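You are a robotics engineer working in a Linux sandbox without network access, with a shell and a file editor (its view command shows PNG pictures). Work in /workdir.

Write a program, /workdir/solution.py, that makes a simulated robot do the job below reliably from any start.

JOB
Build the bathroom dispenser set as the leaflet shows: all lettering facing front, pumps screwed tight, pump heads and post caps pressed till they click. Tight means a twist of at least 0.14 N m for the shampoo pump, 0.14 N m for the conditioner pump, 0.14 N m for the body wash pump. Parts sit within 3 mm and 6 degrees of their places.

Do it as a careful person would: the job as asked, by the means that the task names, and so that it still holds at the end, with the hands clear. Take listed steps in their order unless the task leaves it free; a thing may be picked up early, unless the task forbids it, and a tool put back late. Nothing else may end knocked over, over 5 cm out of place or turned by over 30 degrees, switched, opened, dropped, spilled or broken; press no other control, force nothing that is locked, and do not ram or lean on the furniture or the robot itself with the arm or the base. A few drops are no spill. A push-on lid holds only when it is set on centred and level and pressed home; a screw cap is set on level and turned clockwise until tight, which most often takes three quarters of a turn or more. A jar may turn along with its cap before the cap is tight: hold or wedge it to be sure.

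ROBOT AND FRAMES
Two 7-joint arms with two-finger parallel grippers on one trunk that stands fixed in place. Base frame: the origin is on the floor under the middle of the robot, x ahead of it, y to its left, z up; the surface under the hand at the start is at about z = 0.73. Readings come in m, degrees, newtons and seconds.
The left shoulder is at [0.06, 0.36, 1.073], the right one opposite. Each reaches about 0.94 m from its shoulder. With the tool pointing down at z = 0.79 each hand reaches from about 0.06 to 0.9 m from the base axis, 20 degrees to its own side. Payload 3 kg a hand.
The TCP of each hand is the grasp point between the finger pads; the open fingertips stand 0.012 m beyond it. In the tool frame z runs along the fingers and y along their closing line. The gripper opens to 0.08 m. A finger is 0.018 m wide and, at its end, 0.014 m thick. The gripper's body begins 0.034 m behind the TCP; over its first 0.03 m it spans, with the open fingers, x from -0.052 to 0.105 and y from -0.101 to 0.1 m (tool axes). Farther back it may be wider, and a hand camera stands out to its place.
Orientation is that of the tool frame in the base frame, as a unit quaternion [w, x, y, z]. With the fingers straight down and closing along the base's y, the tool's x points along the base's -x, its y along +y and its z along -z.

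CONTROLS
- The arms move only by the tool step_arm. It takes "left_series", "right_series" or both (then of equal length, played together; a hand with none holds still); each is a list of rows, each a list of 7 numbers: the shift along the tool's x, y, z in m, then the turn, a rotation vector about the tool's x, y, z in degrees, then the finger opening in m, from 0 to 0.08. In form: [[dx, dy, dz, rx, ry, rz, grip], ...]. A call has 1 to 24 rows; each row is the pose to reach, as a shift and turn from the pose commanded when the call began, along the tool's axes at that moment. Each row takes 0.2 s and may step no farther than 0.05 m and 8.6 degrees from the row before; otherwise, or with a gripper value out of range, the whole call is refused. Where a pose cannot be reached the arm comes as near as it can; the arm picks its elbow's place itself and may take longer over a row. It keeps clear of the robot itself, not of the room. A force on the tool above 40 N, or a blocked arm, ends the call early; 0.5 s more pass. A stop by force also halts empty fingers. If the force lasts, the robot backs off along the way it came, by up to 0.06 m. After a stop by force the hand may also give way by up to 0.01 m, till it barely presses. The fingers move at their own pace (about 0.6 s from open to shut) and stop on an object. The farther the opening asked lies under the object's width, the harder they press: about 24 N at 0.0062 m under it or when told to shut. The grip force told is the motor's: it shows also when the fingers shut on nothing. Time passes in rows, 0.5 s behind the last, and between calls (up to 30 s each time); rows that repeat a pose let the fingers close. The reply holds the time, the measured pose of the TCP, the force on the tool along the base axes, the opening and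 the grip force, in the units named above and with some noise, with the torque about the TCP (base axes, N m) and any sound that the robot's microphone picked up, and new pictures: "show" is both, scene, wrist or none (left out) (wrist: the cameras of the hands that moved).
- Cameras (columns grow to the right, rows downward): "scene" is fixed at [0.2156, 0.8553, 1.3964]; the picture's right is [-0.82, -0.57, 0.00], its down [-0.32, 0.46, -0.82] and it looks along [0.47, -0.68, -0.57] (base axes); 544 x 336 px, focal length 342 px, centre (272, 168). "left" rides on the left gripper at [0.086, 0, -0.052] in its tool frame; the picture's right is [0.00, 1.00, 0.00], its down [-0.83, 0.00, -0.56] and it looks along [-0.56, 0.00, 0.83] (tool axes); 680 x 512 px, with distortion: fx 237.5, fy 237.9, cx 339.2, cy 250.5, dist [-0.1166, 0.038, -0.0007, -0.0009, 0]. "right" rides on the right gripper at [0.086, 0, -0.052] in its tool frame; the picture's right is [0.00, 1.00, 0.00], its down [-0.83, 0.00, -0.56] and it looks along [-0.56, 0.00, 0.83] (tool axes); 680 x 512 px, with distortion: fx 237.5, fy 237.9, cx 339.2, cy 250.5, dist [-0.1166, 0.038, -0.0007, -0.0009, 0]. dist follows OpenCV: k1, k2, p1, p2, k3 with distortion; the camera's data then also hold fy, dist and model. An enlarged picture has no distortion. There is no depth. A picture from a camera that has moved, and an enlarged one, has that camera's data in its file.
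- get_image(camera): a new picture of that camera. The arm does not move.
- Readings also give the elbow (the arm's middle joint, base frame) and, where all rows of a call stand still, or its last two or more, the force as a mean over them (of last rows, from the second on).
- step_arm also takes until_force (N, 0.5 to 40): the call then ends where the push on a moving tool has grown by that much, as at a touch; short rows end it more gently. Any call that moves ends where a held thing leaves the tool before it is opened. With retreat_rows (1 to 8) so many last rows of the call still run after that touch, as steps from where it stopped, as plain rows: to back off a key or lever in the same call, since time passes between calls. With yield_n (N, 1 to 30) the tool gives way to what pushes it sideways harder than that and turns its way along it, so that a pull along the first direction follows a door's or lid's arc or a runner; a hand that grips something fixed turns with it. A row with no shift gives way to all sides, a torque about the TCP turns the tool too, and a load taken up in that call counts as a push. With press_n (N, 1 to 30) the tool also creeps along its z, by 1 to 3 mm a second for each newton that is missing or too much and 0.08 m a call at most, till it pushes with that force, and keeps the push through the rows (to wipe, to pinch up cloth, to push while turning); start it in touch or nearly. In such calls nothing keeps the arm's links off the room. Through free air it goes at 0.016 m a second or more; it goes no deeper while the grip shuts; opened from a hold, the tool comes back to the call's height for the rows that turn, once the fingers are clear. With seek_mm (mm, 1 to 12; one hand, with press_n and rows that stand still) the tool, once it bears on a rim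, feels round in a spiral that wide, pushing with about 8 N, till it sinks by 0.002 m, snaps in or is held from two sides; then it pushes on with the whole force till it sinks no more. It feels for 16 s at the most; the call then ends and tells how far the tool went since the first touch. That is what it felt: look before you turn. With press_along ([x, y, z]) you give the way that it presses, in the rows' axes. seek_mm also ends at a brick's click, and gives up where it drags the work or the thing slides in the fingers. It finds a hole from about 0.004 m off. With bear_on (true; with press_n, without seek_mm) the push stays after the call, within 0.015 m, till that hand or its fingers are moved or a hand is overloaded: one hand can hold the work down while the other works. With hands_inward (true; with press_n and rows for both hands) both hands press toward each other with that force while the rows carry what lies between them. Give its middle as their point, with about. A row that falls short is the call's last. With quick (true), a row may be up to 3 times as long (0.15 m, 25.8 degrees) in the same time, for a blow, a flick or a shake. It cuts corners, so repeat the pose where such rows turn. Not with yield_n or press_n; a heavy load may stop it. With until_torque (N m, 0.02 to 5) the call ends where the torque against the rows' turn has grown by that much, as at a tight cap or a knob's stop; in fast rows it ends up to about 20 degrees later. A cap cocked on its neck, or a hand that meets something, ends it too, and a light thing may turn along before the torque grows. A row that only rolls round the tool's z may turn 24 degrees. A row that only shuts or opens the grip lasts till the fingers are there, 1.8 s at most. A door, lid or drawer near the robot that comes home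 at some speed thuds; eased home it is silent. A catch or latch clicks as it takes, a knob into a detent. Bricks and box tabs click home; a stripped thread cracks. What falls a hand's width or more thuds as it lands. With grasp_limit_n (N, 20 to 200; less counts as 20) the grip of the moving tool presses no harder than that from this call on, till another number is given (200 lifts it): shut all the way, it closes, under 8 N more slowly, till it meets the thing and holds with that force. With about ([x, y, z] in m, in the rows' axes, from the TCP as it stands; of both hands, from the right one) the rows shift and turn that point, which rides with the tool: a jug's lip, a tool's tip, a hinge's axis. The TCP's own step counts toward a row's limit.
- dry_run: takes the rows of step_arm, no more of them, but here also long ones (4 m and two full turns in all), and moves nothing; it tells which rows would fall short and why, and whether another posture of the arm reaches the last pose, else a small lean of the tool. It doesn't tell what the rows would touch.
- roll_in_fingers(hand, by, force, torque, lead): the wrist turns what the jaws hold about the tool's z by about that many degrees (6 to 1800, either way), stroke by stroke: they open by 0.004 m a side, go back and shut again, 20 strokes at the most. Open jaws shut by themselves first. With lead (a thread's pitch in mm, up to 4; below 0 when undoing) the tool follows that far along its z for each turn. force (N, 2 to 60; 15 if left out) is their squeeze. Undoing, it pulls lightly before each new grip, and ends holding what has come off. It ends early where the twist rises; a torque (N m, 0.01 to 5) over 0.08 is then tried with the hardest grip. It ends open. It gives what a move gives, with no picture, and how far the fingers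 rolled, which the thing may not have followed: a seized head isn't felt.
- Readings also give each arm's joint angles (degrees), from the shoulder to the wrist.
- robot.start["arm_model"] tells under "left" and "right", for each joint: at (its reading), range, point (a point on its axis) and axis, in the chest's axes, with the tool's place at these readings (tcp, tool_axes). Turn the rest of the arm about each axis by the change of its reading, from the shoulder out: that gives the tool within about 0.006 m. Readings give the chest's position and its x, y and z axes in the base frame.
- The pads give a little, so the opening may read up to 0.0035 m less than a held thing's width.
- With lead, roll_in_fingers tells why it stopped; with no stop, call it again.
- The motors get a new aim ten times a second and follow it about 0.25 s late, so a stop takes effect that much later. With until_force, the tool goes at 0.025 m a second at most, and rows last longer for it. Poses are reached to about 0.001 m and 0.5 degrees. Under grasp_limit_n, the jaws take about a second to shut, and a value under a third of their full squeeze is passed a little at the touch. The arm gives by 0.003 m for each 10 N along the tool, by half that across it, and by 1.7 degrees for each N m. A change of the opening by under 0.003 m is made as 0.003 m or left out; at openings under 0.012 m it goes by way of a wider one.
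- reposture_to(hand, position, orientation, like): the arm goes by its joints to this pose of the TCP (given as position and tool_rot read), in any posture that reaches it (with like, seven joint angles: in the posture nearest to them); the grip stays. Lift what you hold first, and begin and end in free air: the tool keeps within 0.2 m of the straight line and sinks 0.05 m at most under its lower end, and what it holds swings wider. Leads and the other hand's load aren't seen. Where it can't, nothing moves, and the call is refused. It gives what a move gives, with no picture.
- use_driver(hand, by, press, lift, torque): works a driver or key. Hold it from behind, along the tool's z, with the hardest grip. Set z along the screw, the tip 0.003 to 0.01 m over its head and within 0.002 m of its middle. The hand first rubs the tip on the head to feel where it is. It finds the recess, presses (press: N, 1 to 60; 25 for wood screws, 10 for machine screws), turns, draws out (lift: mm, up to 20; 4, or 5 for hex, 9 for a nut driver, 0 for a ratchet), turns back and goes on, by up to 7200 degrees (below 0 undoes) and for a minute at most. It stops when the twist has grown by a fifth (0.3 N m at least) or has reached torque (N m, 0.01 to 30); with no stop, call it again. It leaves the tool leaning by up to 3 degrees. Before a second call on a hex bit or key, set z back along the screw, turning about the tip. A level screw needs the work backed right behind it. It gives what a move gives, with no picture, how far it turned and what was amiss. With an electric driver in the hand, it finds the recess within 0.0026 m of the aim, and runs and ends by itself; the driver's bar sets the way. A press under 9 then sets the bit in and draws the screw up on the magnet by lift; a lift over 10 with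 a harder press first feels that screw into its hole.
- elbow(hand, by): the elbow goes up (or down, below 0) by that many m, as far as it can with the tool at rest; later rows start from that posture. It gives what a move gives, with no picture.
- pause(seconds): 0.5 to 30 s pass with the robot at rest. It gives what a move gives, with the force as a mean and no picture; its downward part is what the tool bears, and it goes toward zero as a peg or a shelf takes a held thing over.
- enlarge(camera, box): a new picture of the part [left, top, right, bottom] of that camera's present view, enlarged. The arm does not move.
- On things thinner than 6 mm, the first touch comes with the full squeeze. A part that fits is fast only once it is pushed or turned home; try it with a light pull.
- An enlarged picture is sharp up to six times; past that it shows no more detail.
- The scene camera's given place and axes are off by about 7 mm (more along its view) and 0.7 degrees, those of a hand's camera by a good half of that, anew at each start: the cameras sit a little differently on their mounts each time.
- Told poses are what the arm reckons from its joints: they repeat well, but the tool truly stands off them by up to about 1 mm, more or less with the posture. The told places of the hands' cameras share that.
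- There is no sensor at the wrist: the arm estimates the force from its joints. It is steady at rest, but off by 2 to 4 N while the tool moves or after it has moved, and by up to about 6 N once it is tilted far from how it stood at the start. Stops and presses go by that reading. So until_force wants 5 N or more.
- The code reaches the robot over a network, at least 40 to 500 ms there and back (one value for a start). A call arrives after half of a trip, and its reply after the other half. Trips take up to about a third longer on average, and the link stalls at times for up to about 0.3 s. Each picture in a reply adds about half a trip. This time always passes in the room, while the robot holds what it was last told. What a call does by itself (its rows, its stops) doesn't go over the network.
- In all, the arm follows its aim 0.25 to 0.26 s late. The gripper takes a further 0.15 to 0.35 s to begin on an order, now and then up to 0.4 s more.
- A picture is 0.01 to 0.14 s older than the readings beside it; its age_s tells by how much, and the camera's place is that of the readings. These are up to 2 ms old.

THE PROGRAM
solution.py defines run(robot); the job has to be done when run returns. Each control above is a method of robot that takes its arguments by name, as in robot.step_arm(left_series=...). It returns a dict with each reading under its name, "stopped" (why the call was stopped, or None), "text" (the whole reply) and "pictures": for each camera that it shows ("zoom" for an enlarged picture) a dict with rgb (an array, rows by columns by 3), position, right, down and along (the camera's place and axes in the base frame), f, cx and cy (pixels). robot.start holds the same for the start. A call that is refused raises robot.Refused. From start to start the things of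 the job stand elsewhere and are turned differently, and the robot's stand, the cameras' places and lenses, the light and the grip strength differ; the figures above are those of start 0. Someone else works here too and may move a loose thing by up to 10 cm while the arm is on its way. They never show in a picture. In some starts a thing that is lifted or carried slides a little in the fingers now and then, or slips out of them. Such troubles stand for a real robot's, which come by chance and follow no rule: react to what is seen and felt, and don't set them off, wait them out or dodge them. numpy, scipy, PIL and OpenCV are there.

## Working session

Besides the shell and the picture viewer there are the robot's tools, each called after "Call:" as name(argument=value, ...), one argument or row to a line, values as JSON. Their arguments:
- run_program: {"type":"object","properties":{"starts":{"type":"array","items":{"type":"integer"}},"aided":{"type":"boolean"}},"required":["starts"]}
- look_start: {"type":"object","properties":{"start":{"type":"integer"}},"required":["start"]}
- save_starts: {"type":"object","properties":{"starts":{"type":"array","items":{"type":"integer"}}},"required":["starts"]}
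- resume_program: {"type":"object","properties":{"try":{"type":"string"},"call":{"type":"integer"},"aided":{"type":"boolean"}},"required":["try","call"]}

Start 0 reads:
time_s: 0.0
left_position: [0.6361, 0.2148, 1.0901]
left_tool_rot: [0.0, 0.0, 1.0, 0.0]
left_wrist_force: [0.0, 0.0, 0.0]
left_torque: [0.0, 0.0, 0.0]
left_gripper_width: 0.08
left_gripper_force: 0.0
left_joint angles: [10.1, 7.3, 4.2, 106.5, -0.6, 66.3, 14.5]
left_elbow: [0.1789, 0.333, 1.376]
right_position: [0.5084, -0.2334, 1.0198]
right_tool_rot: [0.0, 0.0, 1.0, 0.0]
right_wrist_force: [0.0, 0.0, 0.0]
right_torque: [0.0, 0.0, 0.0]
right_gripper_width: 0.08
right_gripper_force: 0.1
right_joint angles: [10.3, -10.3, 5.3, 138.3, 1.2, 52.0, 14.9]
right_elbow: [0.082, -0.3479, 1.399]
chest position: [-0.0001, -0.0, 1.0729]
chest axes: [[1.0, 0.0, 0.0], [0.0, 1.0, 0.0], [0.0, 0.0, 1.0]]
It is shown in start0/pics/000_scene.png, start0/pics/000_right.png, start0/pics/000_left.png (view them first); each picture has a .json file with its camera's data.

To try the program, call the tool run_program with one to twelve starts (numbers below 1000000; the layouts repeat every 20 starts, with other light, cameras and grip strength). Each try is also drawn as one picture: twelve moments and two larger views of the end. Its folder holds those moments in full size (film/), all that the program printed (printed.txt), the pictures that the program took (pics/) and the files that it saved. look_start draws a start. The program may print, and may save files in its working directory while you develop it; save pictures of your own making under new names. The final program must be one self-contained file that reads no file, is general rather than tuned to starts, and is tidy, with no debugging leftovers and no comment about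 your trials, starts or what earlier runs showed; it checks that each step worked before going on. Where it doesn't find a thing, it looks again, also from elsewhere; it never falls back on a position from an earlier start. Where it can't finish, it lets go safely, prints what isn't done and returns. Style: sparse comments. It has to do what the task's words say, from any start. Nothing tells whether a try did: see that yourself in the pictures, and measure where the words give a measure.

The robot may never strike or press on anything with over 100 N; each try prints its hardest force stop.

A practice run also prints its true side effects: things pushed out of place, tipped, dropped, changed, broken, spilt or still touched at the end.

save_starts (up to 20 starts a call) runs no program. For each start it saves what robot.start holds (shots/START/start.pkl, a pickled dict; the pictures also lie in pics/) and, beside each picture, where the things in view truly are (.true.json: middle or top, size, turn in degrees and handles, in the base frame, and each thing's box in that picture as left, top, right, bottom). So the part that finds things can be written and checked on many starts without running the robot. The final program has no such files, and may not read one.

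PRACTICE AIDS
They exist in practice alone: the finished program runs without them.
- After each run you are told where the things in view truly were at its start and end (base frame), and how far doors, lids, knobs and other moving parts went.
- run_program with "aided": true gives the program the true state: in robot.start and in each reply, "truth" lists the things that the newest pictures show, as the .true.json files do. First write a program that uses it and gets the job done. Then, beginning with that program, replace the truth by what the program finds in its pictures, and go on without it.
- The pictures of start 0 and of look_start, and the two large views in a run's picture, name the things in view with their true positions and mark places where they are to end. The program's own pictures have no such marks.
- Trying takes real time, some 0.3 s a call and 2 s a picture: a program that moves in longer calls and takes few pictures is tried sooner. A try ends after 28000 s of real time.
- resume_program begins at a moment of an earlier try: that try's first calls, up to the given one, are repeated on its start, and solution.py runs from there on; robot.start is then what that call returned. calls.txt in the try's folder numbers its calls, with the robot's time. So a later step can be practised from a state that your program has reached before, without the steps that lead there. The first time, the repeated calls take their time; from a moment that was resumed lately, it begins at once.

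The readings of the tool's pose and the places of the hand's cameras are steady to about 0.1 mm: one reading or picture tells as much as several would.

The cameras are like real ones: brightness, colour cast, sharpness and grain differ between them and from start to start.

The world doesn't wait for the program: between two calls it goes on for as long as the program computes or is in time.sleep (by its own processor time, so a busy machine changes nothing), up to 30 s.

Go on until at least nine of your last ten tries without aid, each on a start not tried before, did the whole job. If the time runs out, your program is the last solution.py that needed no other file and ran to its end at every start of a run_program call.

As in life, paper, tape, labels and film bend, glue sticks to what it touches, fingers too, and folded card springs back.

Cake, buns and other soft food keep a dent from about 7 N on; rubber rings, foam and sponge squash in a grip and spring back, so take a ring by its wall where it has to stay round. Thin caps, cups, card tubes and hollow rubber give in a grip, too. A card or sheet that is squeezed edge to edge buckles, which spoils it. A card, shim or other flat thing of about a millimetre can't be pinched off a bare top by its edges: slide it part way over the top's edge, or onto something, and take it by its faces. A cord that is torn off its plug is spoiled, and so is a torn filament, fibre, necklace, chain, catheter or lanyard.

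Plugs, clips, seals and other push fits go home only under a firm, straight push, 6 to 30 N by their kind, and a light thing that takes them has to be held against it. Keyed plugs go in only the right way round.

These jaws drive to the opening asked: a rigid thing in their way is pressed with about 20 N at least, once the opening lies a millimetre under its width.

```bash
cd /workdir; ls -laR . | head -50; for f in start0/pics/*.json; do echo $f; cat $f; echo; done; nproc; free -g; python3 -c "import cv2, scipy, numpy; print(cv2.__version__, scipy.__version__, numpy.__version__)"; pip list 2>/dev/null
```

```text
.:
total 16
drwxr-xr-x  4 agent agent 4096 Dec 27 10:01 .
drwxr-xr-x 22 root  root  4096 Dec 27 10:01 ..
drwxr-xr-x  2 agent agent 4096 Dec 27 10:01 pics
drwxr-xr-x  3 agent agent 4096 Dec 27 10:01 start0

./pics:
total 8
drwxr-xr-x 2 agent agent 4096 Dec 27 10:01 .
drwxr-xr-x 4 agent agent 4096 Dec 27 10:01 ..

./start0:
total 12
drwxr-xr-x 3 agent agent 4096 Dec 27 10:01 .
drwxr-xr-x 4 agent agent 4096 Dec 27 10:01 ..
drwxr-xr-x 2 agent agent 4096 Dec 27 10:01 pics

./start0/pics:
total 1252
drwxr-xr-x 2 agent agent   4096 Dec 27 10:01 .
drwxr-xr-x 3 agent agent   4096 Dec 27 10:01 ..
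-rw-r--r-- 1 agent agent    272 Jan  1  1970 000_left.json
-rw-r--r-- 1 agent agent 480152 Jan  1  1970 000_left.png
-rw-r--r-- 1 agent agent    273 Jan  1  1970 000_right.json
-rw-r--r-- 1 agent agent 447478 Jan  1  1970 000_right.png
-rw-r--r-- 1 agent agent    197 Jan  1  1970 000_scene.json
-rw-r--r-- 1 agent agent 326013 Jan  1  1970 000_scene.png
start0/pics/000_left.json
{"position": [0.5495, 0.2162, 1.1418], "right": [-0.0002, 1.0, -0.0001], "down": [0.8279, 0.0003, 0.561], "along": [0.561, 0.0001, -0.8279], "f": 237.5, "cx": 339.2, "cy": 250.5, "fy": 237.9, "dist": [-0.1166, 0.038, -0.0007, -0.0009, 0], "model": "radial", "age_s": 0.13}
start0/pics/000_right.json
{"position": [0.4223, -0.2338, 1.0716], "right": [-0.0005, 1.0, -0.0], "down": [0.8277, 0.0004, 0.5612], "along": [0.5612, 0.0003, -0.8277], "f": 237.5, "cx": 339.2, "cy": 250.5, "fy": 237.9, "dist": [-0.1166, 0.038, -0.0007, -0.0009, 0], "model": "radial", "age_s": 0.139}
start0/pics/000_scene.json
{"position": [0.2156, 0.8553, 1.3964], "right": [-0.8206, -0.5715, 0.0], "down": [-0.323, 0.4638, -0.8249], "along": [0.4714, -0.677, -0.5652], "f": 342.3, "cx": 272.0, "cy": 168.0, "age_s": 0.141}
2
               total        used        free      shared  buff/cache   available
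Mem:               3           0           3           0           0           3
Swap:              0           0           0
4.12.0 1.16.1 2.3.5
```

View /workdir/start0/pics/000_scene.png

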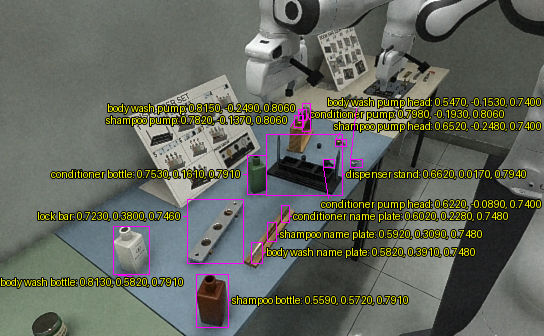

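View /workdir/start0/pics/000_right.png

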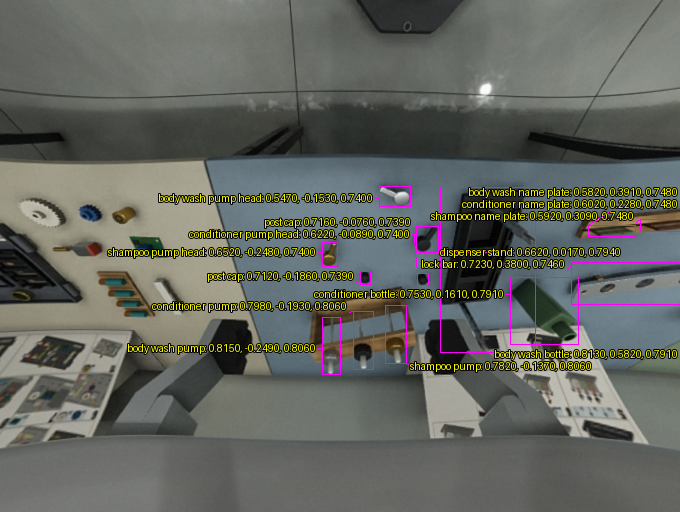

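View /workdir/start0/pics/000_left.png

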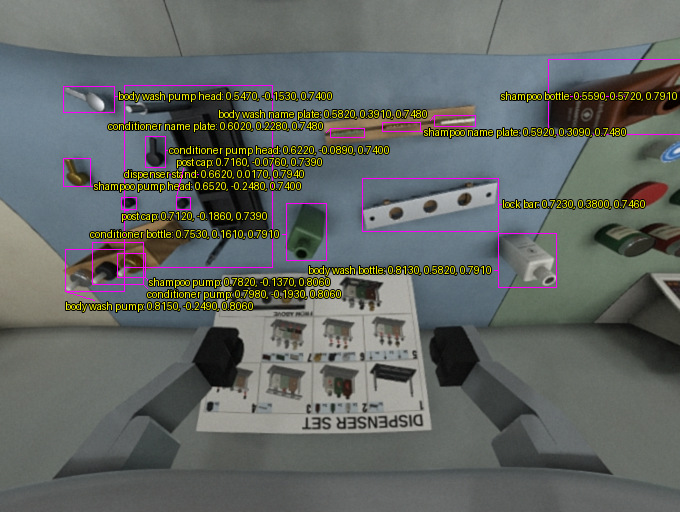

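Call:
save_starts(
  starts=[0,1,2,3,4,5,6,7,8,9,10,11,12,13,14,15,16,17,18,19],
)

```text
shots/0: start.pkl, pics/000_scene.true.json, pics/000_right.true.json, pics/000_left.true.json
shots/1: start.pkl, pics/000_scene.true.json, pics/000_right.true.json, pics/000_left.true.json
shots/2: start.pkl, pics/000_scene.true.json, pics/000_right.true.json, pics/000_left.true.json
shots/3: start.pkl, pics/000_scene.true.json, pics/000_right.true.json, pics/000_left.true.json
shots/4: start.pkl, pics/000_scene.true.json, pics/000_right.true.json, pics/000_left.true.json
shots/5: start.pkl, pics/000_scene.true.json, pics/000_right.true.json, pics/000_left.true.json
shots/6: start.pkl, pics/000_scene.true.json, pics/000_right.true.json, pics/000_left.true.json
shots/7: start.pkl, pics/000_scene.true.json, pics/000_right.true.json, pics/000_left.true.json
shots/8: start.pkl, pics/000_scene.true.json, pics/000_right.true.json, pics/000_left.true.json
shots/9: start.pkl, pics/000_scene.true.json, pics/000_right.true.json, pics/000_left.true.json
shots/10: start.pkl, pics/000_scene.true.json, pics/000_right.true.json, pics/000_left.true.json
shots/11: start.pkl, pics/000_scene.true.json, pics/000_right.true.json, pics/000_left.true.json
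shots/12: start.pkl, pics/000_scene.true.json, pics/000_right.true.json, pics/000_left.true.json
shots/13: start.pkl, pics/000_scene.true.json, pics/000_right.true.json, pics/000_left.true.json
shots/14: start.pkl, pics/000_scene.true.json, pics/000_right.true.json, pics/000_left.true.json
shots/15: start.pkl, pics/000_scene.true.json, pics/000_right.true.json, pics/000_left.true.json
shots/16: start.pkl, pics/000_scene.true.json, pics/000_right.true.json, pics/000_left.true.json
shots/17: start.pkl, pics/000_scene.true.json, pics/000_right.true.json, pics/000_left.true.json
shots/18: start.pkl, pics/000_scene.true.json, pics/000_right.true.json, pics/000_left.true.json
shots/19: start.pkl, pics/000_scene.true.json, pics/000_right.true.json, pics/000_left.true.json
```

```bash
cd /workdir; ls -R shots | head -30; cat shots/0/pics/*scene*.true.json; python3 -c "
import pickle
d=pickle.load(open('shots/0/start.pkl','rb'))
for k,v in d.items():
    if k=='pictures':
        for c,p in v.items(): print(c,{a:(b if a!='rgb' else b.shape) for a,b in p.items()})
    else: print(k,repr(v))
"
```

```text
shots:
0
1
10
11
12
13
14
15
16
17
18
19
2
3
4
5
6
7
8
9

shots/0:
pics
start.pkl

shots/0/pics:
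000_left.json
000_left.png
000_left.true.json
{"time_s": 0.0, "things": [{"name": "dispenser stand", "centre": [0.662, 0.017, 0.794], "size": [0.24, 0.1, 0.128], "yaw": -174.0, "tilt": 0, "foot_top_z": [0.73, 0.858], "box": [266, 134, 342, 195]}, {"name": "shampoo bottle", "centre": [0.559, 0.572, 0.791], "size": [0.048, 0.048, 0.122], "yaw": 22.0, "tilt": 0, "foot_top_z": [0.73, 0.852], "box": [196, 274, 228, 327]}, {"name": "shampoo name plate", "centre": [0.592, 0.309, 0.748], "size": [0.05, 0.004, 0.028], "yaw": -83.0, "tilt": 0, "foot_top_z": [0.734, 0.762], "box": [267, 222, 276, 241]}, {"name": "conditioner bottle", "centre": [0.753, 0.161, 0.791], "size": [0.048, 0.048, 0.122], "yaw": 62.0, "tilt": 0, "foot_top_z": [0.73, 0.852], "box": [247, 155, 266, 194]}, {"name": "conditioner name plate", "centre": [0.602, 0.228, 0.748], "size": [0.05, 0.004, 0.028], "yaw": -83.0, "tilt": 0, "foot_top_z": [0.734, 0.762], "box": [281, 205, 289, 222]}, {"name": "body wash bottle", "centre": [0.813, 0.582, 0.791], "size": [0.048, 0.048, 0.122], "yaw": -77.0, "tilt": 0, "foot_top_z": [0.73, 0.852], "box": [113, 226, 149, 274]}, {"name": "body wash name plate", "centre": [0.582, 0.391, 0.748], "size": [0.05, 0.004, 0.028], "yaw": -83.0, "tilt": 0, "foot_top_z": [0.734, 0.762], "box": [251, 242, 262, 263]}, {"name": "lock bar", "centre": [0.723, 0.38, 0.746], "size": [0.24, 0.04, 0.008], "yaw": -77.0, "tilt": 0, "foot_top_z": [0.742, 0.75], "box": [187, 199, 243, 263]}, {"name": "shampoo pump", "centre": [0.782, -0.137, 0.806], "size": [0.032, 0.032, 0.121], "yaw": -73.0, "tilt": 0, "foot_top_z": [0.746, 0.867], "box": [294, 115, 303, 127]}, {"name": "shampoo pump head", "centre": [0.652, -0.248, 0.74], "size": [0.024, 0.048, 0.02], "yaw": -107.0, "tilt": 0, "foot_top_z": [0.73, 0.75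], "box": [335, 139, 346, 146]}, {"name": "conditioner pump", "centre": [0.798, -0.193, 0.806], "size": [0.032, 0.032, 0.121], "yaw": -73.0, "tilt": 0, "foot_top_z": [0.746, 0.867], "box": [298, 109, 306, 120]}, {"name": "conditioner pump head", "centre": [0.622, -0.089, 0.74], "size": [0.024, 0.048, 0.02], "yaw": -111.0, "tilt": 0, "foot_top_z": [0.73, 0.75], "box": [323, 159, 334, 167]}, {"name": "body wash pump", "centre": [0.815, -0.249, 0.806], "size": [0.032, 0.032, 0.121], "yaw": -73.0, "tilt": 0, "foot_top_z": [0.746, 0.867], "box": [302, 103, 310, 131]}, {"name": "body wash pump head", "centre": [0.547, -0.153, 0.74], "size": [0.024, 0.048, 0.02], "yaw": -24.0, "tilt": 0, "foot_top_z": [0.73, 0.75], "box": [350, 159, 362, 167]}, {"name": "post cap", "centre": [0.712, -0.186, 0.739], "size": [0.018, 0.018, 0.019], "yaw": -58.0, "tilt": 0, "foot_top_z": [0.73, 0.749]}, {"name": "post cap", "centre": [0.716, -0.076, 0.739], "size": [0.018, 0.018, 0.019], "yaw": -90.0, "tilt": 0, "foot_top_z": [0.73, 0.749]}]}stopped None
text 'time_s: 0.0\nleft_position: [0.6361, 0.2148, 1.0901]\nleft_tool_rot: [0.0, 0.0, 1.0, 0.0]\nleft_wrist_force: [0.0, 0.0, 0.0]\nleft_torque: [0.0, 0.0, 0.0]\nleft_gripper_width: 0.08\nleft_gripper_force: 0.0\nleft_joint angles: [10.1, 7.3, 4.2, 106.5, -0.6, 66.3, 14.5]\nleft_elbow: [0.1789, 0.333, 1.376]\nright_position: [0.5084, -0.2334, 1.0198]\nright_tool_rot: [0.0, 0.0, 1.0, 0.0]\nright_wrist_force: [0.0, 0.0, 0.0]\nright_torque: [0.0, 0.0, 0.0]\nright_gripper_width: 0.08\nright_gripper_force: 0.1\nright_joint angles: [10.3, -10.3, 5.3, 138.3, 1.2, 52.0, 14.9]\nright_elbow: [0.082, -0.3479, 1.399]\nchest position: [-0.0001, -0.0, 1.0729]\nchest axes: [[1.0, 0.0, 0.0], [0.0, 1.0, 0.0], [0.0, 0.0, 1.0]]'
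time_s 0.0
left_position [0.6361, 0.2148, 1.0901]
left_tool_rot [0.0, 0.0, 1.0, 0.0]
left_wrist_force [0.0, 0.0, 0.0]
left_torque [0.0, 0.0, 0.0]
left_gripper_width 0.08
left_gripper_force 0.0
left_joint angles [10.1, 7.3, 4.2, 106.5, -0.6, 66.3, 14.5]
left_elbow [0.1789, 0.333, 1.376]
right_position [0.5084, -0.2334, 1.0198]
right_tool_rot [0.0, 0.0, 1.0, 0.0]
right_wrist_force [0.0, 0.0, 0.0]
right_torque [0.0, 0.0, 0.0]
right_gripper_width 0.08
right_gripper_force 0.1
right_joint angles [10.3, -10.3, 5.3, 138.3, 1.2, 52.0, 14.9]
right_elbow [0.082, -0.3479, 1.399]
chest position [-0.0001, -0.0, 1.0729]
chest axes [[1.0, 0.0, 0.0], [0.0, 1.0, 0.0], [0.0, 0.0, 1.0]]
scene {'position': array([0.2156, 0.8553, 1.3964]), 'right': array([-0.8206, -0.5715,  0.    ]), 'down': array([-0.323 ,  0.4638, -0.8249]), 'along': array([ 0.4714, -0.677 , -0.5652]), 'f': 342.3, 'cx': 272.0, 'cy': 168.0, 'age_s': 0.141, 'rgb': (336, 544, 3)}
right {'position': array([ 0.4223, -0.2338,  1.0716]), 'right': array([-5.e-04,  1.e+00, -0.e+00]), 'down': array([8.277e-01, 4.000e-04, 5.612e-01]), 'along': array([ 5.612e-01,  3.000e-04, -8.277e-01]), 'f': 237.5, 'cx': 339.2, 'cy': 250.5, 'fy': 237.9, 'dist': array([-0.1166,  0.038 , -0.0007, -0.0009,  0.    ]), 'model': 'radial', 'age_s': 0.139, 'rgb': (512, 680, 3)}
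left {'position': array([0.5495, 0.2162, 1.1418]), 'right': array([-2.e-04,  1.e+00, -1.e-04]), 'down': array([8.279e-01, 3.000e-04, 5.610e-01]), 'along': array([ 5.610e-01,  1.000e-04, -8.279e-01]), 'f': 237.5, 'cx': 339.2, 'cy': 250.5, 'fy': 237.9, 'dist': array([-0.1166,  0.038 , -0.0007, -0.0009,  0.    ]), 'model': 'radial', 'age_s': 0.13, 'rgb': (512, 680, 3)}
arm_model {'left': {'at': [10.13, 7.25, 4.2, 106.49, -0.57, 66.3, 14.49], 'range': [[-164.0, 164.0], [-99.0, 99.0], [-164.0, 164.0], [6.0, 174.0], [-164.0, 164.0], [-33.0, 179.0], [-209.0, 119.0]], 'point': [[0.06, 0.36, 0.0], [0.06, 0.36, 0.0], [0.0993, 0.353, 0.3135], [0.1786, 0.3327, 0.3031], [0.5512, 0.237, 0.2241], [0.5512, 0.237, 0.2241], [0.6363, 0.2149, 0.1171]], 'axis': [[0.0, 0.0, -1.0], [0.1758, 0.9844, 0.0], [-0.1243, 0.0222, -0.992], [0.2469, 0.969, -0.0093], [-0.8862, 0.2297, 0.4023], [0.2508, 0.968, -0.0002], [0.0004, 0.0001, 1.0]], 'slides': [False, False, False, False, False, False, False], 'tcp': [0.6363, 0.2149, 0.0171], 'tool_axes': [[-1.0, 0.0007, 0.0004], [0.0007, 1.0, -0.0001], [-0.0004, -0.0001, -1.0]]}, 'right': {'at': [10.34, -10.32, 5.34, 138.31, 1.21, 51.98, 14.85], 'range': [[-164.0, 164.0], [-99.0, 99.0], [-164.0, 164.0], [6.0, 174.0], [-164.0, 164.0], [-33.0, 179.0], [-209.0, 119.0]], 'point': [[0.06, -0.36, 0.0], [0.06, -0.36, 0.0], [0.0043, -0.3702, 0.3109], [0.0824, -0.3481, 0.3256], [0.4235, -0.2559, 0.154], [0.4235, -0.2559, 0.154], [0.5086, -0.2333, 0.047]], 'axis': [[0.0, 0.0, 1.0], [-0.1795, 0.9838, 0.0], [-0.1762, -0.0322, 0.9838], [-0.2688, 0.9631, -0.0167], [0.7614, 0.2018, -0.616], [-0.2562, 0.9666, 0.0], [-0.0001, 0.0, -1.0]], 'slides': [False, False, False, False, False, False, False], 'tcp': [0.5085, -0.2333, -0.053], 'tool_axes': [[-1.0, 0.0001, 0.0001], [0.0001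, 1.0, 0.0], [-0.0001, 0.0, -1.0]]}}
```

```bash
cd /workdir; cat > solution.py <<'E'
import numpy as np
from PIL import Image
def run(robot):
    def en(cam, box, name):
        r = robot.enlarge(camera=cam, box=box)
        p = r['pictures']['zoom']
        print(name, {k:(v if k!='rgb' else v.shape) for k,v in p.items()})
        Image.fromarray(p['rgb']).save(name+'.png')
    en('left',[190,265,440,440],'z0')
    en('left',[310,350,440,440],'z1')
    en('left',[195,350,325,440],'z2')
    en('left',[310,270,440,370],'z3')
    en('left',[195,270,325,370],'z4')
    en('scene',[125,75,265,210],'z5')
    print(robot.start.keys())
    print(robot.start.get('truth'))
E
python3 - <<'E'
from PIL import Image
import numpy as np
ims=[np.array(Image.open(f'/workdir/shots/{i}/pics/000_scene.png').convert('RGB')) for i in range(20)]
for k in range(2):
    sub=ims[k*10:k*10+10]+[np.zeros_like(ims[0])]*2
    Image.fromarray(np.vstack([np.hstack(sub[r*3:r*3+3]) for r in range(4)])).save(f'/workdir/pics/scenes{k}.png')
E
```

```text
(no output)
```

Call:
run_program(
  starts=[0],
  aided=true,
)

```text
start 0: the program ran to its end; ended at 2 s after 6 calls; force stops 0; side effects: none; picture: runs/002_start0/film.png
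truly, at the start (base frame, m): dispenser stand middle [0.662, 0.017, 0.794], turned -174.0 degrees; shampoo bottle middle [0.559, 0.572, 0.791], turned 22.0 degrees; shampoo name plate middle [0.592, 0.309, 0.748], turned -83.0 degrees; conditioner bottle middle [0.753, 0.161, 0.791], turned 62.0 degrees; conditioner name plate middle [0.602, 0.228, 0.748], turned -83.0 degrees; body wash bottle middle [0.813, 0.582, 0.791], turned -77.0 degrees; body wash name plate middle [0.582, 0.391, 0.748], turned -83.0 degrees; lock bar middle [0.723, 0.38, 0.746], turned -77.0 degrees; shampoo pump middle [0.782, -0.137, 0.806], turned -73.0 degrees; shampoo pump head middle [0.652, -0.248, 0.74], turned -107.0 degrees; conditioner pump middle [0.798, -0.193, 0.806], turned -73.0 degrees; conditioner pump head middle [0.622, -0.089, 0.74], turned -111.0 degrees; body wash pump middle [0.815, -0.249, 0.806], turned -73.0 degrees; body wash pump head middle [0.547, -0.153, 0.74], turned -24.0 degrees; post cap middle [0.712, -0.186, 0.739], turned -58.0 degrees; post cap middle [0.716, -0.076, 0.739], turned -90.0 degrees
truly, at the end (base frame, m): dispenser stand middle [0.662, 0.017, 0.794], turned -174.0 degrees; shampoo bottle middle [0.559, 0.572, 0.791], turned 22.0 degrees; shampoo name plate middle [0.592, 0.309, 0.748], turned -83.0 degrees; conditioner bottle middle [0.753, 0.161, 0.791], turned 62.0 degrees; conditioner name plate middle [0.602, 0.228, 0.748], turned -83.0 degrees; body wash bottle middle [0.813, 0.582, 0.791], turned -77.0 degrees; body wash name plate middle [0.582, 0.391, 0.748], turned -83.0 degrees; lock bar middle [0.723, 0.38, 0.746], turned -77.0 degrees; shampoo pump middle [0.782, -0.137, 0.806], turned -73.0 degrees; shampoo pump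 head middle [0.652, -0.248, 0.74], turned -107.0 degrees; conditioner pump middle [0.798, -0.193, 0.806], turned -73.0 degrees; conditioner pump head middle [0.622, -0.089, 0.74], turned -111.0 degrees; body wash pump middle [0.815, -0.249, 0.806], turned -73.0 degrees; body wash pump head middle [0.547, -0.153, 0.74], turned -24.0 degrees; post cap middle [0.712, -0.186, 0.739], turned -58.0 degrees; post cap middle [0.716, -0.076, 0.739], turned -90.0 degrees
_gripper_width', 'right_gripper_force', 'right_joint angles', 'right_elbow', 'chest position', 'chest axes', 'truth', 'pictures', 'arm_model'])
[{'name': 'dispenser stand', 'centre': [0.662, 0.017, 0.794], 'size': [0.24, 0.1, 0.128], 'yaw': -174.0, 'tilt': 0, 'foot_top_z': [0.73, 0.858]}, {'name': 'shampoo bottle', 'centre': [0.559, 0.572, 0.791], 'size': [0.048, 0.048, 0.122], 'yaw': 22.0, 'tilt': 0, 'foot_top_z': [0.73, 0.852]}, {'name': 'shampoo name plate', 'centre': [0.592, 0.309, 0.748], 'size': [0.05, 0.004, 0.028], 'yaw': -83.0, 'tilt': 0, 'foot_top_z': [0.734, 0.762]}, {'name': 'conditioner bottle', 'centre': [0.753, 0.161, 0.791], 'size': [0.048, 0.048, 0.122], 'yaw': 62.0, 'tilt': 0, 'foot_top_z': [0.73, 0.852]}, {'name': 'conditioner name plate', 'centre': [0.602, 0.228, 0.748], 'size': [0.05, 0.004, 0.028], 'yaw': -83.0, 'tilt': 0, 'foot_top_z': [0.734, 0.762]}, {'name': 'body wash bottle', 'centre': [0.813, 0.582, 0.791], 'size': [0.048, 0.048, 0.122], 'yaw': -77.0, 'tilt': 0, 'foot_top_z': [0.73, 0.852]}, {'name': 'body wash name plate', 'centre': [0.582, 0.391, 0.748], 'size': [0.05, 0.004, 0.028], 'yaw': -83.0, 'tilt': 0, 'foot_top_z': [0.734, 0.762]}, {'name': 'lock bar', 'centre': [0.723, 0.38, 0.746], 'size': [0.24, 0.04, 0.008], 'yaw': -77.0, 'tilt': 0, 'foot_top_z': [0.742, 0.75]}, {'name':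 'shampoo pump', 'centre': [0.782, -0.137, 0.806], 'size': [0.032, 0.032, 0.121], 'yaw': -73.0, 'tilt': 0, 'foot_top_z': [0.746, 0.867]}, {'name': 'shampoo pump head', 'centre': [0.652, -0.248, 0.74], 'size': [0.024, 0.048, 0.02], 'yaw': -107.0, 'tilt': 0, 'foot_top_z': [0.73, 0.75]}, {'name': 'conditioner pump', 'centre': [0.798, -0.193, 0.806], 'size': [0.032, 0.032, 0.121], 'yaw': -73.0, 'tilt': 0, 'foot_top_z': [0.746, 0.867]}, {'name': 'conditioner pump head', 'centre': [0.622, -0.089, 0.74], 'size': [0.024, 0.048, 0.02], 'yaw': -111.0, 'tilt': 0, 'foot_top_z': [0.73, 0.75]}, {'name': 'body wash pump', 'centre': [0.815, -0.249, 0.806], 'size': [0.032, 0.032, 0.121], 'yaw': -73.0, 'tilt': 0, 'foot_top_z': [0.746, 0.867]}, {'name': 'body wash pump head', 'centre': [0.547, -0.153, 0.74], 'size': [0.024, 0.048, 0.02], 'yaw': -24.0, 'tilt': 0, 'foot_top_z': [0.73, 0.75]}, {'name': 'post cap', 'centre': [0.712, -0.186, 0.739], 'size': [0.018, 0.018, 0.019], 'yaw': -58.0, 'tilt': 0, 'foot_top_z': [0.73, 0.749]}, {'name': 'post cap', 'centre': [0.716, -0.076, 0.739], 'size': [0.018, 0.018, 0.019], 'yaw': -90.0, 'tilt': 0, 'foot_top_z': [0.73, 0.749]}]
```

View /workdir/pics/scenes0.png

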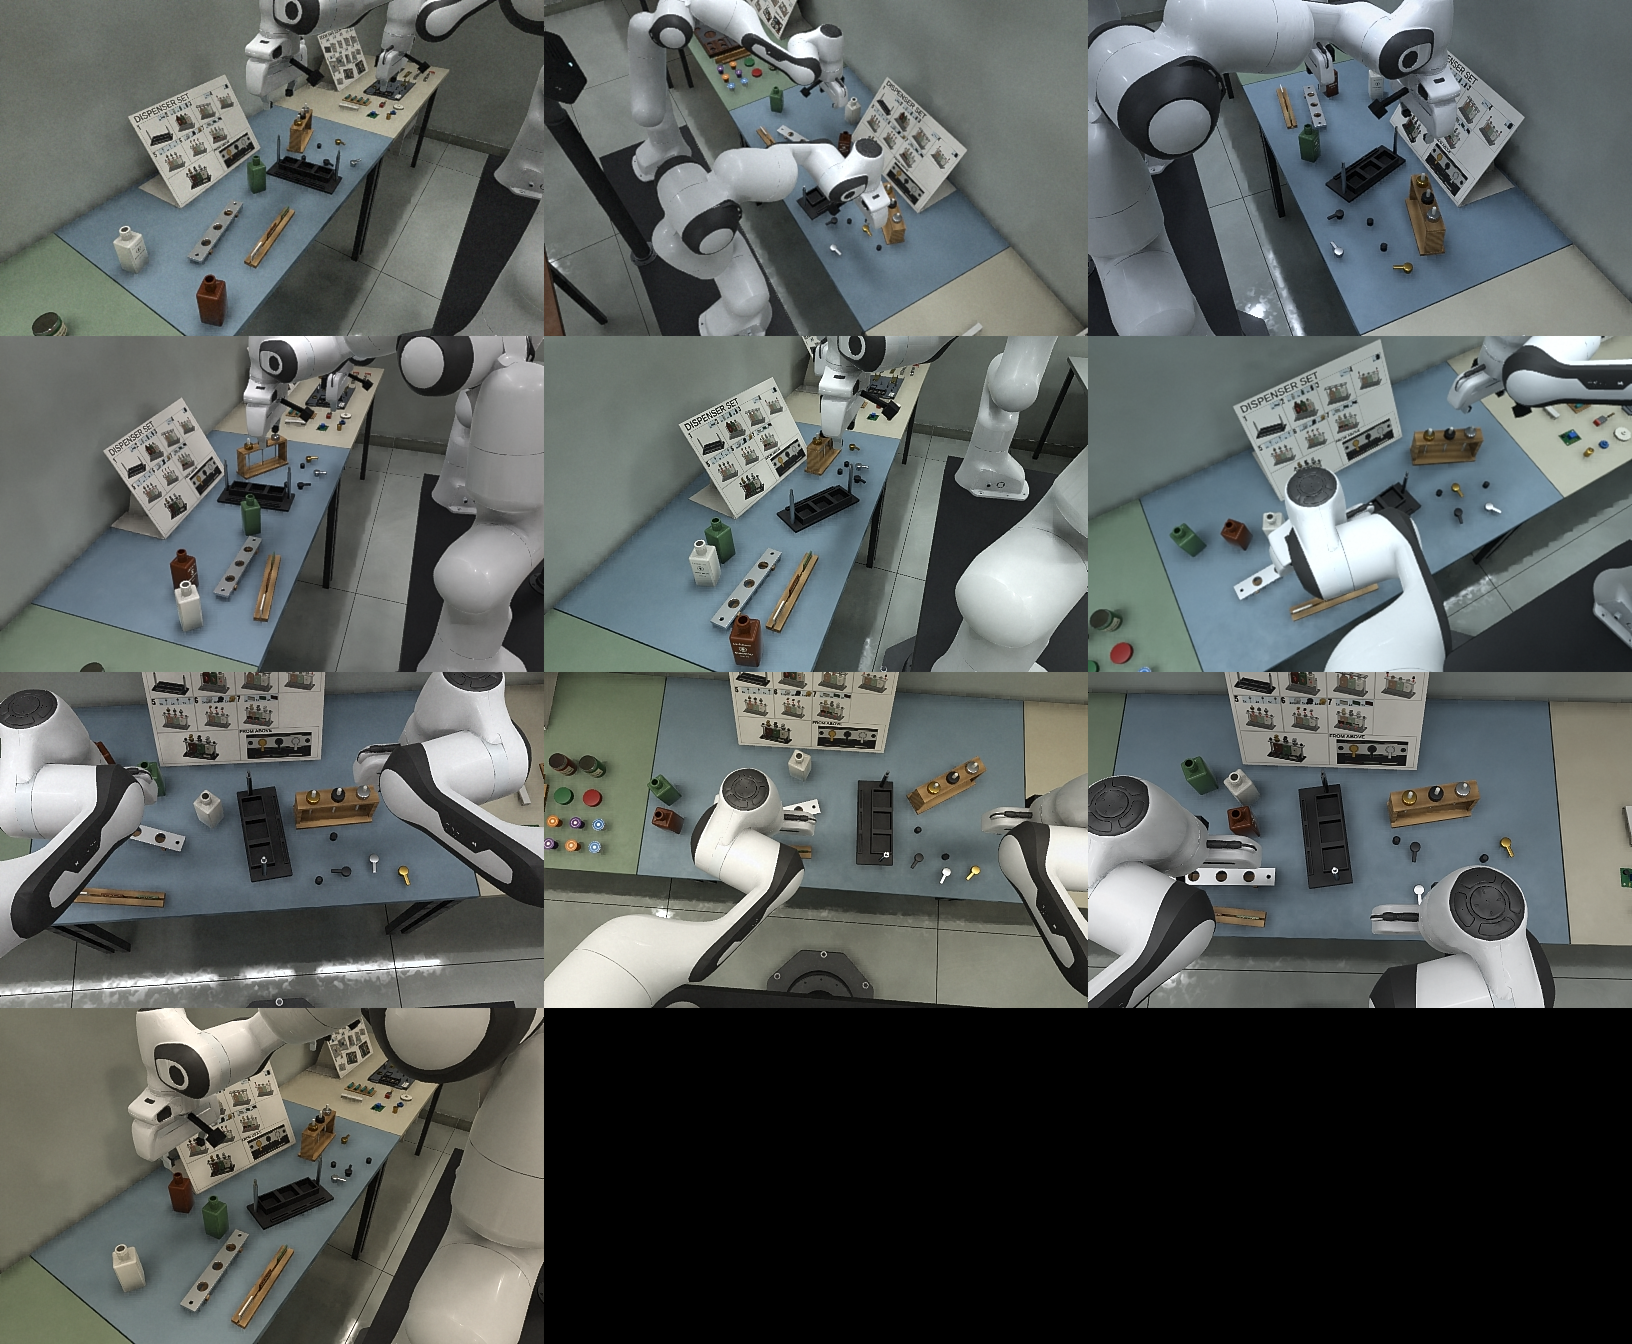

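```bash
cd /workdir; ls -R runs/002_start0; head -c 1500 runs/002_start0/printed.txt; python3 - <<'E'
import json,glob
for i in range(20):
    T={}
    for c in ['scene','left','right']:
        for t in json.load(open(f'/workdir/shots/{i}/pics/000_{c}.true.json'))['things']:
            T[(t['name'],tuple(t['centre']))]=t
    print(i, '; '.join(f"{t['name'].replace('conditioner','co').replace('shampoo','sh').replace('body wash','bw').replace('dispenser ','').replace('name ','').replace('pump head','head').replace('post ','')} {t['centre'][0]*1000:.0f},{t['centre'][1]*1000:.0f},{t['yaw']:.0f}" for t in T.values()), T[list(T)[0]]['foot_top_z'])
E
```

```text
runs/002_start0:
calls.txt
film
film.png
pics
printed.txt
solution.py
z0.png
z1.png
z2.png
z3.png
z4.png
z5.png

runs/002_start0/film:
00_0s.png
01_0s.png
02_0s.png
03_0s.png
04_0s.png
05_0s.png
06_2s.png
07_2s.png
08_2s.png
09_2s.png
10_2s.png
11_2s.png

runs/002_start0/pics:
000_left.json
000_left.png
000_right.json
000_right.png
000_scene.json
000_scene.png
001_zoom.json
001_zoom.png
002_zoom.json
002_zoom.png
003_zoom.json
003_zoom.png
004_zoom.json
004_zoom.png
005_zoom.json
005_zoom.png
006_zoom.json
006_zoom.png
z0 {'position': array([0.5496, 0.2162, 1.1418]), 'right': array([-5.e-04,  1.e+00, -5.e-04]), 'down': array([8.278e-01, 7.000e-04, 5.611e-01]), 'along': array([ 0.5611, -0.    , -0.8278]), 'f': 592.4, 'cx': 406.3, 'cy': -20.1, 'age_s': 0.133, 'rgb': (513, 680, 3)}
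z1 {'position': array([0.5496, 0.2163, 1.1418]), 'right': array([-5.e-04,  1.e+00, -3.e-04]), 'down': array([8.278e-01, 6.000e-04, 5.610e-01]), 'along': array([ 5.610e-01,  1.000e-04, -8.278e-01]), 'f': 1146.6, 'cx': 150.3, 'cy': -485.0, 'age_s': 0.131, 'rgb': (513, 680, 3)}
z2 {'position': array([0.5496, 0.2162, 1.1418]), 'right': array([-3.e-04,  1.e+00, -2.e-04]), 'down': array([8.279e-01, 4.000e-04, 5.609e-01]), 'along': array([ 5.609e-01,  1.000e-04, -8.279e-01]), 'f': 1129.9, 'cx': 748.5, 'cy': -477.4, 'age_s': 0.128, 'rgb': (513, 680, 3)}
z3 {'position': array([0.5495, 0.2162, 1.1418]), 'right': array([-2.e-04,  1.e+00, -2.e-04]), 'down': array([8.279e-01, 3.000e-04, 5.609e-01]), 'along': array([ 5.609e-01,  1.000e-04, -8.279e-01]), 'f': 1150.2, 'cx': 155.9, 'cy': -94.9, 'age_s': 0.136, 'rgb': (513, 680, 3)}
z4 {'position': array([0.5495, 0.2162, 1.1418]), 'right': array([-3.e-04,  1.e+00, -2.e-04]), 'down': array([8.278e-01, 4.000e-04, 5.610e-01]), 'along': array([ 5.610e-01,  1.000e-04, -8.278e-01]), 'f': 1128.1, 'cx': 738.8, 'cy': -92.6, 'age_s': 0.124, 'rgb': (513, 680, 3)}
z5 {'position': array([0.2156, 0.8553, 1.3964]), 'right': array([-0.8206, -0.5715,  0.    ]), 'down': array([-0.323 ,  0.4638, -0.8240 stand 662,17,-174; sh bottle 559,572,22; sh plate 592,309,-83; co bottle 753,161,62; co plate 602,228,-83; bw bottle 813,582,-77; bw plate 582,391,-83; lock bar 723,380,-77; sh pump 782,-137,-73; sh head 652,-248,-107; co pump 798,-193,-73; co head 622,-89,-111; bw pump 815,-249,-73; bw head 547,-153,-24; cap 712,-186,-58; cap 716,-76,-90 [0.73, 0.858]
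1 stand 510,-96,6; sh bottle 659,52,-39; sh plate 427,210,-86; co bottle 537,399,46; co plate 432,129,-86; bw bottle 781,188,95; bw plate 421,292,-86; lock bar 537,171,-67; sh pump 655,-234,-109; sh head 543,-295,-2; co pump 636,-289,-109; co head 451,-202,-88; bw pump 617,-343,-109; bw head 408,-305,13; cap 510,-228,-58; cap 543,-366,-122 [0.73, 0.858]
2 stand 622,21,-159; sh bottle 676,456,9; sh plate 504,432,-98; co bottle 497,161,43; co plate 493,350,-98; bw bottle 821,374,-16; bw plate 515,513,-98; lock bar 592,389,-100; sh pump 694,-165,-107; sh head 559,-323,-114; co pump 677,-221,-107; co head 473,-102,-84; bw pump 661,-276,-107; bw head 434,-204,-169; cap 550,-156,-106; cap 547,-245,-60 [0.73, 0.858]
3 stand 675,-168,-176; sh bottle 701,277,-95; sh plate 505,208,-80; co bottle 630,-4,37; co plate 519,127,-80; bw bottle 638,375,130; bw plate 491,289,-80; lock bar 600,165,-91; sh pump 758,-325,-125; sh head 567,-478,-71; co pump 725,-373,-125; co head 545,-284,-70; bw pump 691,-420,-125; bw head 512,-382,-86; cap 605,-276,-88; cap 588,-422,90 [0.73, 0.858]
4 stand 503,-52,57; sh bottle 473,437,-167; sh plate 453,257,-91; co bottle 670,218,75; co plate 452,175,-91; bw bottle 660,298,-167; bw plate 454,339,-91; lock bar 554,288,-95; sh pump 586,-260,-94; sh head 496,-425,-115; co pump 581,-318,-94; co head 423,-224,-118; bw pump 577,-376,-94; bw head 436,-305,-89; cap 494,-311,-129; cap 501,-258,-129 [0.73, 0.858]
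5 stand 555,75,-81; sh bottle 679,432,131; sh plate 417,285,-99; co bottle 727,548,-163; co plate 405,204,-99; bw bottle 650,336,-117; bw plate 429,366,-99; lock bar 553,376,-87; sh pump 666,-150,-115; sh head 514,-167,-91; co pump 641,-203,-115; co head 446,-124,-110; bw pump 617,-255,-115; bw head 419,-219,-61; cap 536,-118,-7; cap 491,-252,-71 [0.73, 0.858]
6 stand 589,21,6; sh bottle 790,411,122; sh plate 450,376,-97; co bottle 729,288,-86; co plate 440,294,-97; bw bottle 640,148,139; bw plate 460,457,-97; lock bar 607,330,-109; sh pump 628,-96,-88; sh head 455,-305,-80; co pump 630,-154,-88; co head 475,-156,174; bw pump 632,-212,-88; bw head 490,-237,-96; cap 459,-102,125; cap 567,-150,-68 [0.73, 0.858]
7 stand 642,-106,-178; sh bottle 594,454,170; sh plate 538,180,-87; co bottle 678,476,-135; co plate 543,98,-87; bw bottle 776,113,68; bw plate 534,262,-87; lock bar 637,168,-72; sh pump 720,-240,-58; sh head 518,-375,-131; co pump 751,-289,-58; co head 540,-223,-123; bw pump 781,-338,-58; bw head 505,-299,-114; cap 628,-226,-56; cap 559,-304,-93 [0.73, 0.858]
8 stand 683,-30,-171; sh bottle 694,149,13; sh plate 495,210,-95; co bottle 806,260,114; co plate 489,128,-95; bw bottle 776,159,43; bw plate 502,291,-95; lock bar 579,198,-89; sh pump 742,-215,-80; sh head 661,-450,-68; co pump 752,-272,-80; co head 645,-237,-95; bw pump 763,-329,-80; bw head 547,-246,-86; cap 673,-195,-116; cap 635,-396,-79 [0.73, 0.858]
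9 stand 496,65,-116; sh bottle 744,249,21; sh plate 405,328,-85; co bottle 604,265,5; co plate 411,246,-85; bw bottle 663,494,56; bw plate 398,410,-85; lock bar 521,361,-82; sh pump 571,-188,-86; sh head 503,-327,-4; co pump 575,-246,-86; co head 417,-164,12; bw pump 580,-304,-86; bw head 425,-102,-81; cap 474,-168,32; cap 386,-254,-109 [0.73, 0.858]
10 stand 694,-49,49; sh bottle 728,135,118; sh plate 499,288,-94; co bottle 809,246,71; co plate 493,206,-94; bw bottle 854,354,-53; bw plate 504,370,-94; lock bar 596,279,-98; sh pump 731,-302,-98; sh head 593,-422,-55; co pump 723,-359,-98; co head 491,-234,-88; bw pump 715,-416,-98; bw head 512,-365,-93; cap 570,-280,82; cap 627,-241,-136 [0.73, 0.858]
11 stand 693,20,-57; sh bottle 835,381,103; sh plate 579,345,-97; co bottle 756,253,-80; co plate 569,264,-97; bw bottle 672,479,46; bw plate 589,426,-97; lock bar 663,290,-90; sh pump 741,-169,-90; sh head 643,-363,-166; co pump 741,-227,-90; co head 659,-182,-54; bw pump 741,-285,-90; bw head 601,-260,-179; cap 585,-175,-69; cap 679,-310,-63 [0.73, 0.858]
12 stand 585,122,-127; sh bottle 789,415,56; sh plate 494,398,-84; co bottle 775,242,2; co plate 502,316,-84; bw bottle 777,117,-14; bw plate 486,479,-84; lock bar 636,435,-61; sh pump 697,-130,-60; sh head 546,-273,-123; co pump 726,-180,-60; co head 560,-90,-9; bw pump 755,-230,-60; bw head 525,-205,-82; cap 529,-147,-61; cap 614,-85,72 [0.73, 0.858]
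13 stand 630,-87,-3; sh bottle 755,398,138; sh plate 457,290,-91; co bottle 561,94,154; co plate 456,208,-91; bw bottle 672,234,176; bw plate 459,372,-91; lock bar 575,306,-105; sh pump 695,-218,-99; sh head 488,-347,-36; co pump 685,-276,-99; co head 450,-181,-66; bw pump 676,-333,-99; bw head 488,-264,-99; cap 592,-187,11; cap 598,-240,-71 [0.73, 0.858]
14 stand 676,6,171; sh bottle 817,156,-176; sh plate 563,341,-100; co bottle 643,507,-25; co plate 548,260,-100; bw bottle 794,453,116; bw plate 577,422,-100; lock bar 702,262,-65; sh pump 807,-195,-119; sh head 660,-346,-119; co pump 779,-246,-119; co head 651,-138,-112; bw pump 751,-297,-119; bw head 561,-240,78; cap 575,-142,96; cap 628,-270,-104 [0.73, 0.858]
15 stand 603,75,97; sh bottle 742,469,42; sh plate 456,357,-92; co bottle 462,567,-109; co plate 453,275,-92; bw bottle 485,29,108; bw plate 458,439,-92; lock bar 584,367,-63; sh pump 731,-151,-114; sh head 507,-244,-109; co pump 707,-204,-114; co head 448,-95,-80; bw pump 683,-257,-114; bw head 466,-181,-87; cap 583,-123,-167; cap 537,-130,0 [0.73, 0.858]
16 stand 522,-154,-17; sh bottle 615,360,66; sh plate 402,215,-73; co bottle 599,249,19; co plate 425,136,-73; bw bottle 396,-23,105; bw plate 378,293,-73; lock bar 542,81,-83; sh pump 561,-318,-79; sh head 396,-480,-97; co pump 571,-375,-79; co head 363,-304,-114; bw pump 582,-432,-79; bw head 396,-421,-64; cap 483,-366,-105; cap 416,-338,-87 [0.73, 0.858]
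17 stand 570,105,105; sh bottle 687,283,55; sh plate 447,371,-89; co bottle 453,547,146; co plate 448,289,-89; bw bottle 676,373,-142; bw plate 445,453,-89; lock bar 546,438,-100; sh pump 617,-98,-100; sh head 484,-294,-146; co pump 606,-155,-100; co head 405,-73,155; bw pump 596,-212,-100; bw head 450,-220,-116; cap 419,-151,-88; cap 530,-196,-71 [0.73, 0.858]
18 stand 591,-11,19; sh bottle 848,393,33; sh plate 451,342,-86; co bottle 632,283,157; co plate 458,260,-86; bw bottle 469,143,-105; bw plate 445,424,-86; lock bar 549,244,-98; sh pump 697,-169,-97; sh head 560,-371,-157; co pump 690,-226,-97; co head 486,-183,-94; bw pump 683,-284,-97; bw head 492,-240,-94; cap 575,-221,-10; cap 448,-140,-106 [0.73, 0.858]
19 stand 607,30,-83; sh bottle 682,203,95; sh plate 522,322,-101; co bottle 762,486,155; co plate 506,242,-101; bw bottle 735,20,-139; bw plate 538,403,-101; lock bar 614,376,-82; sh pump 746,-178,-101; sh head 618,-349,-133; co pump 735,-235,-101; co head 537,-175,-98; bw pump 725,-292,-101; bw head 494,-248,-94; cap 503,-89,-101; cap 546,-127,-123 [0.73, 0.858]
```

```bash
cd /workdir; python3 - <<'E'
from PIL import Image
import numpy as np
L=lambda n:np.array(Image.open(f'runs/002_start0/{n}.png').rotate(180))
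Image.fromarray(np.vstack([np.hstack([L('z1'),L('z2')]),np.hstack([L('z3'),L('z4')])])).save('pics/leaf.png')
ims=[np.array(Image.open(f'/workdir/shots/{i}/pics/000_scene.png').convert('RGB')) for i in range(20)]
E
```

```text
(no output)
```

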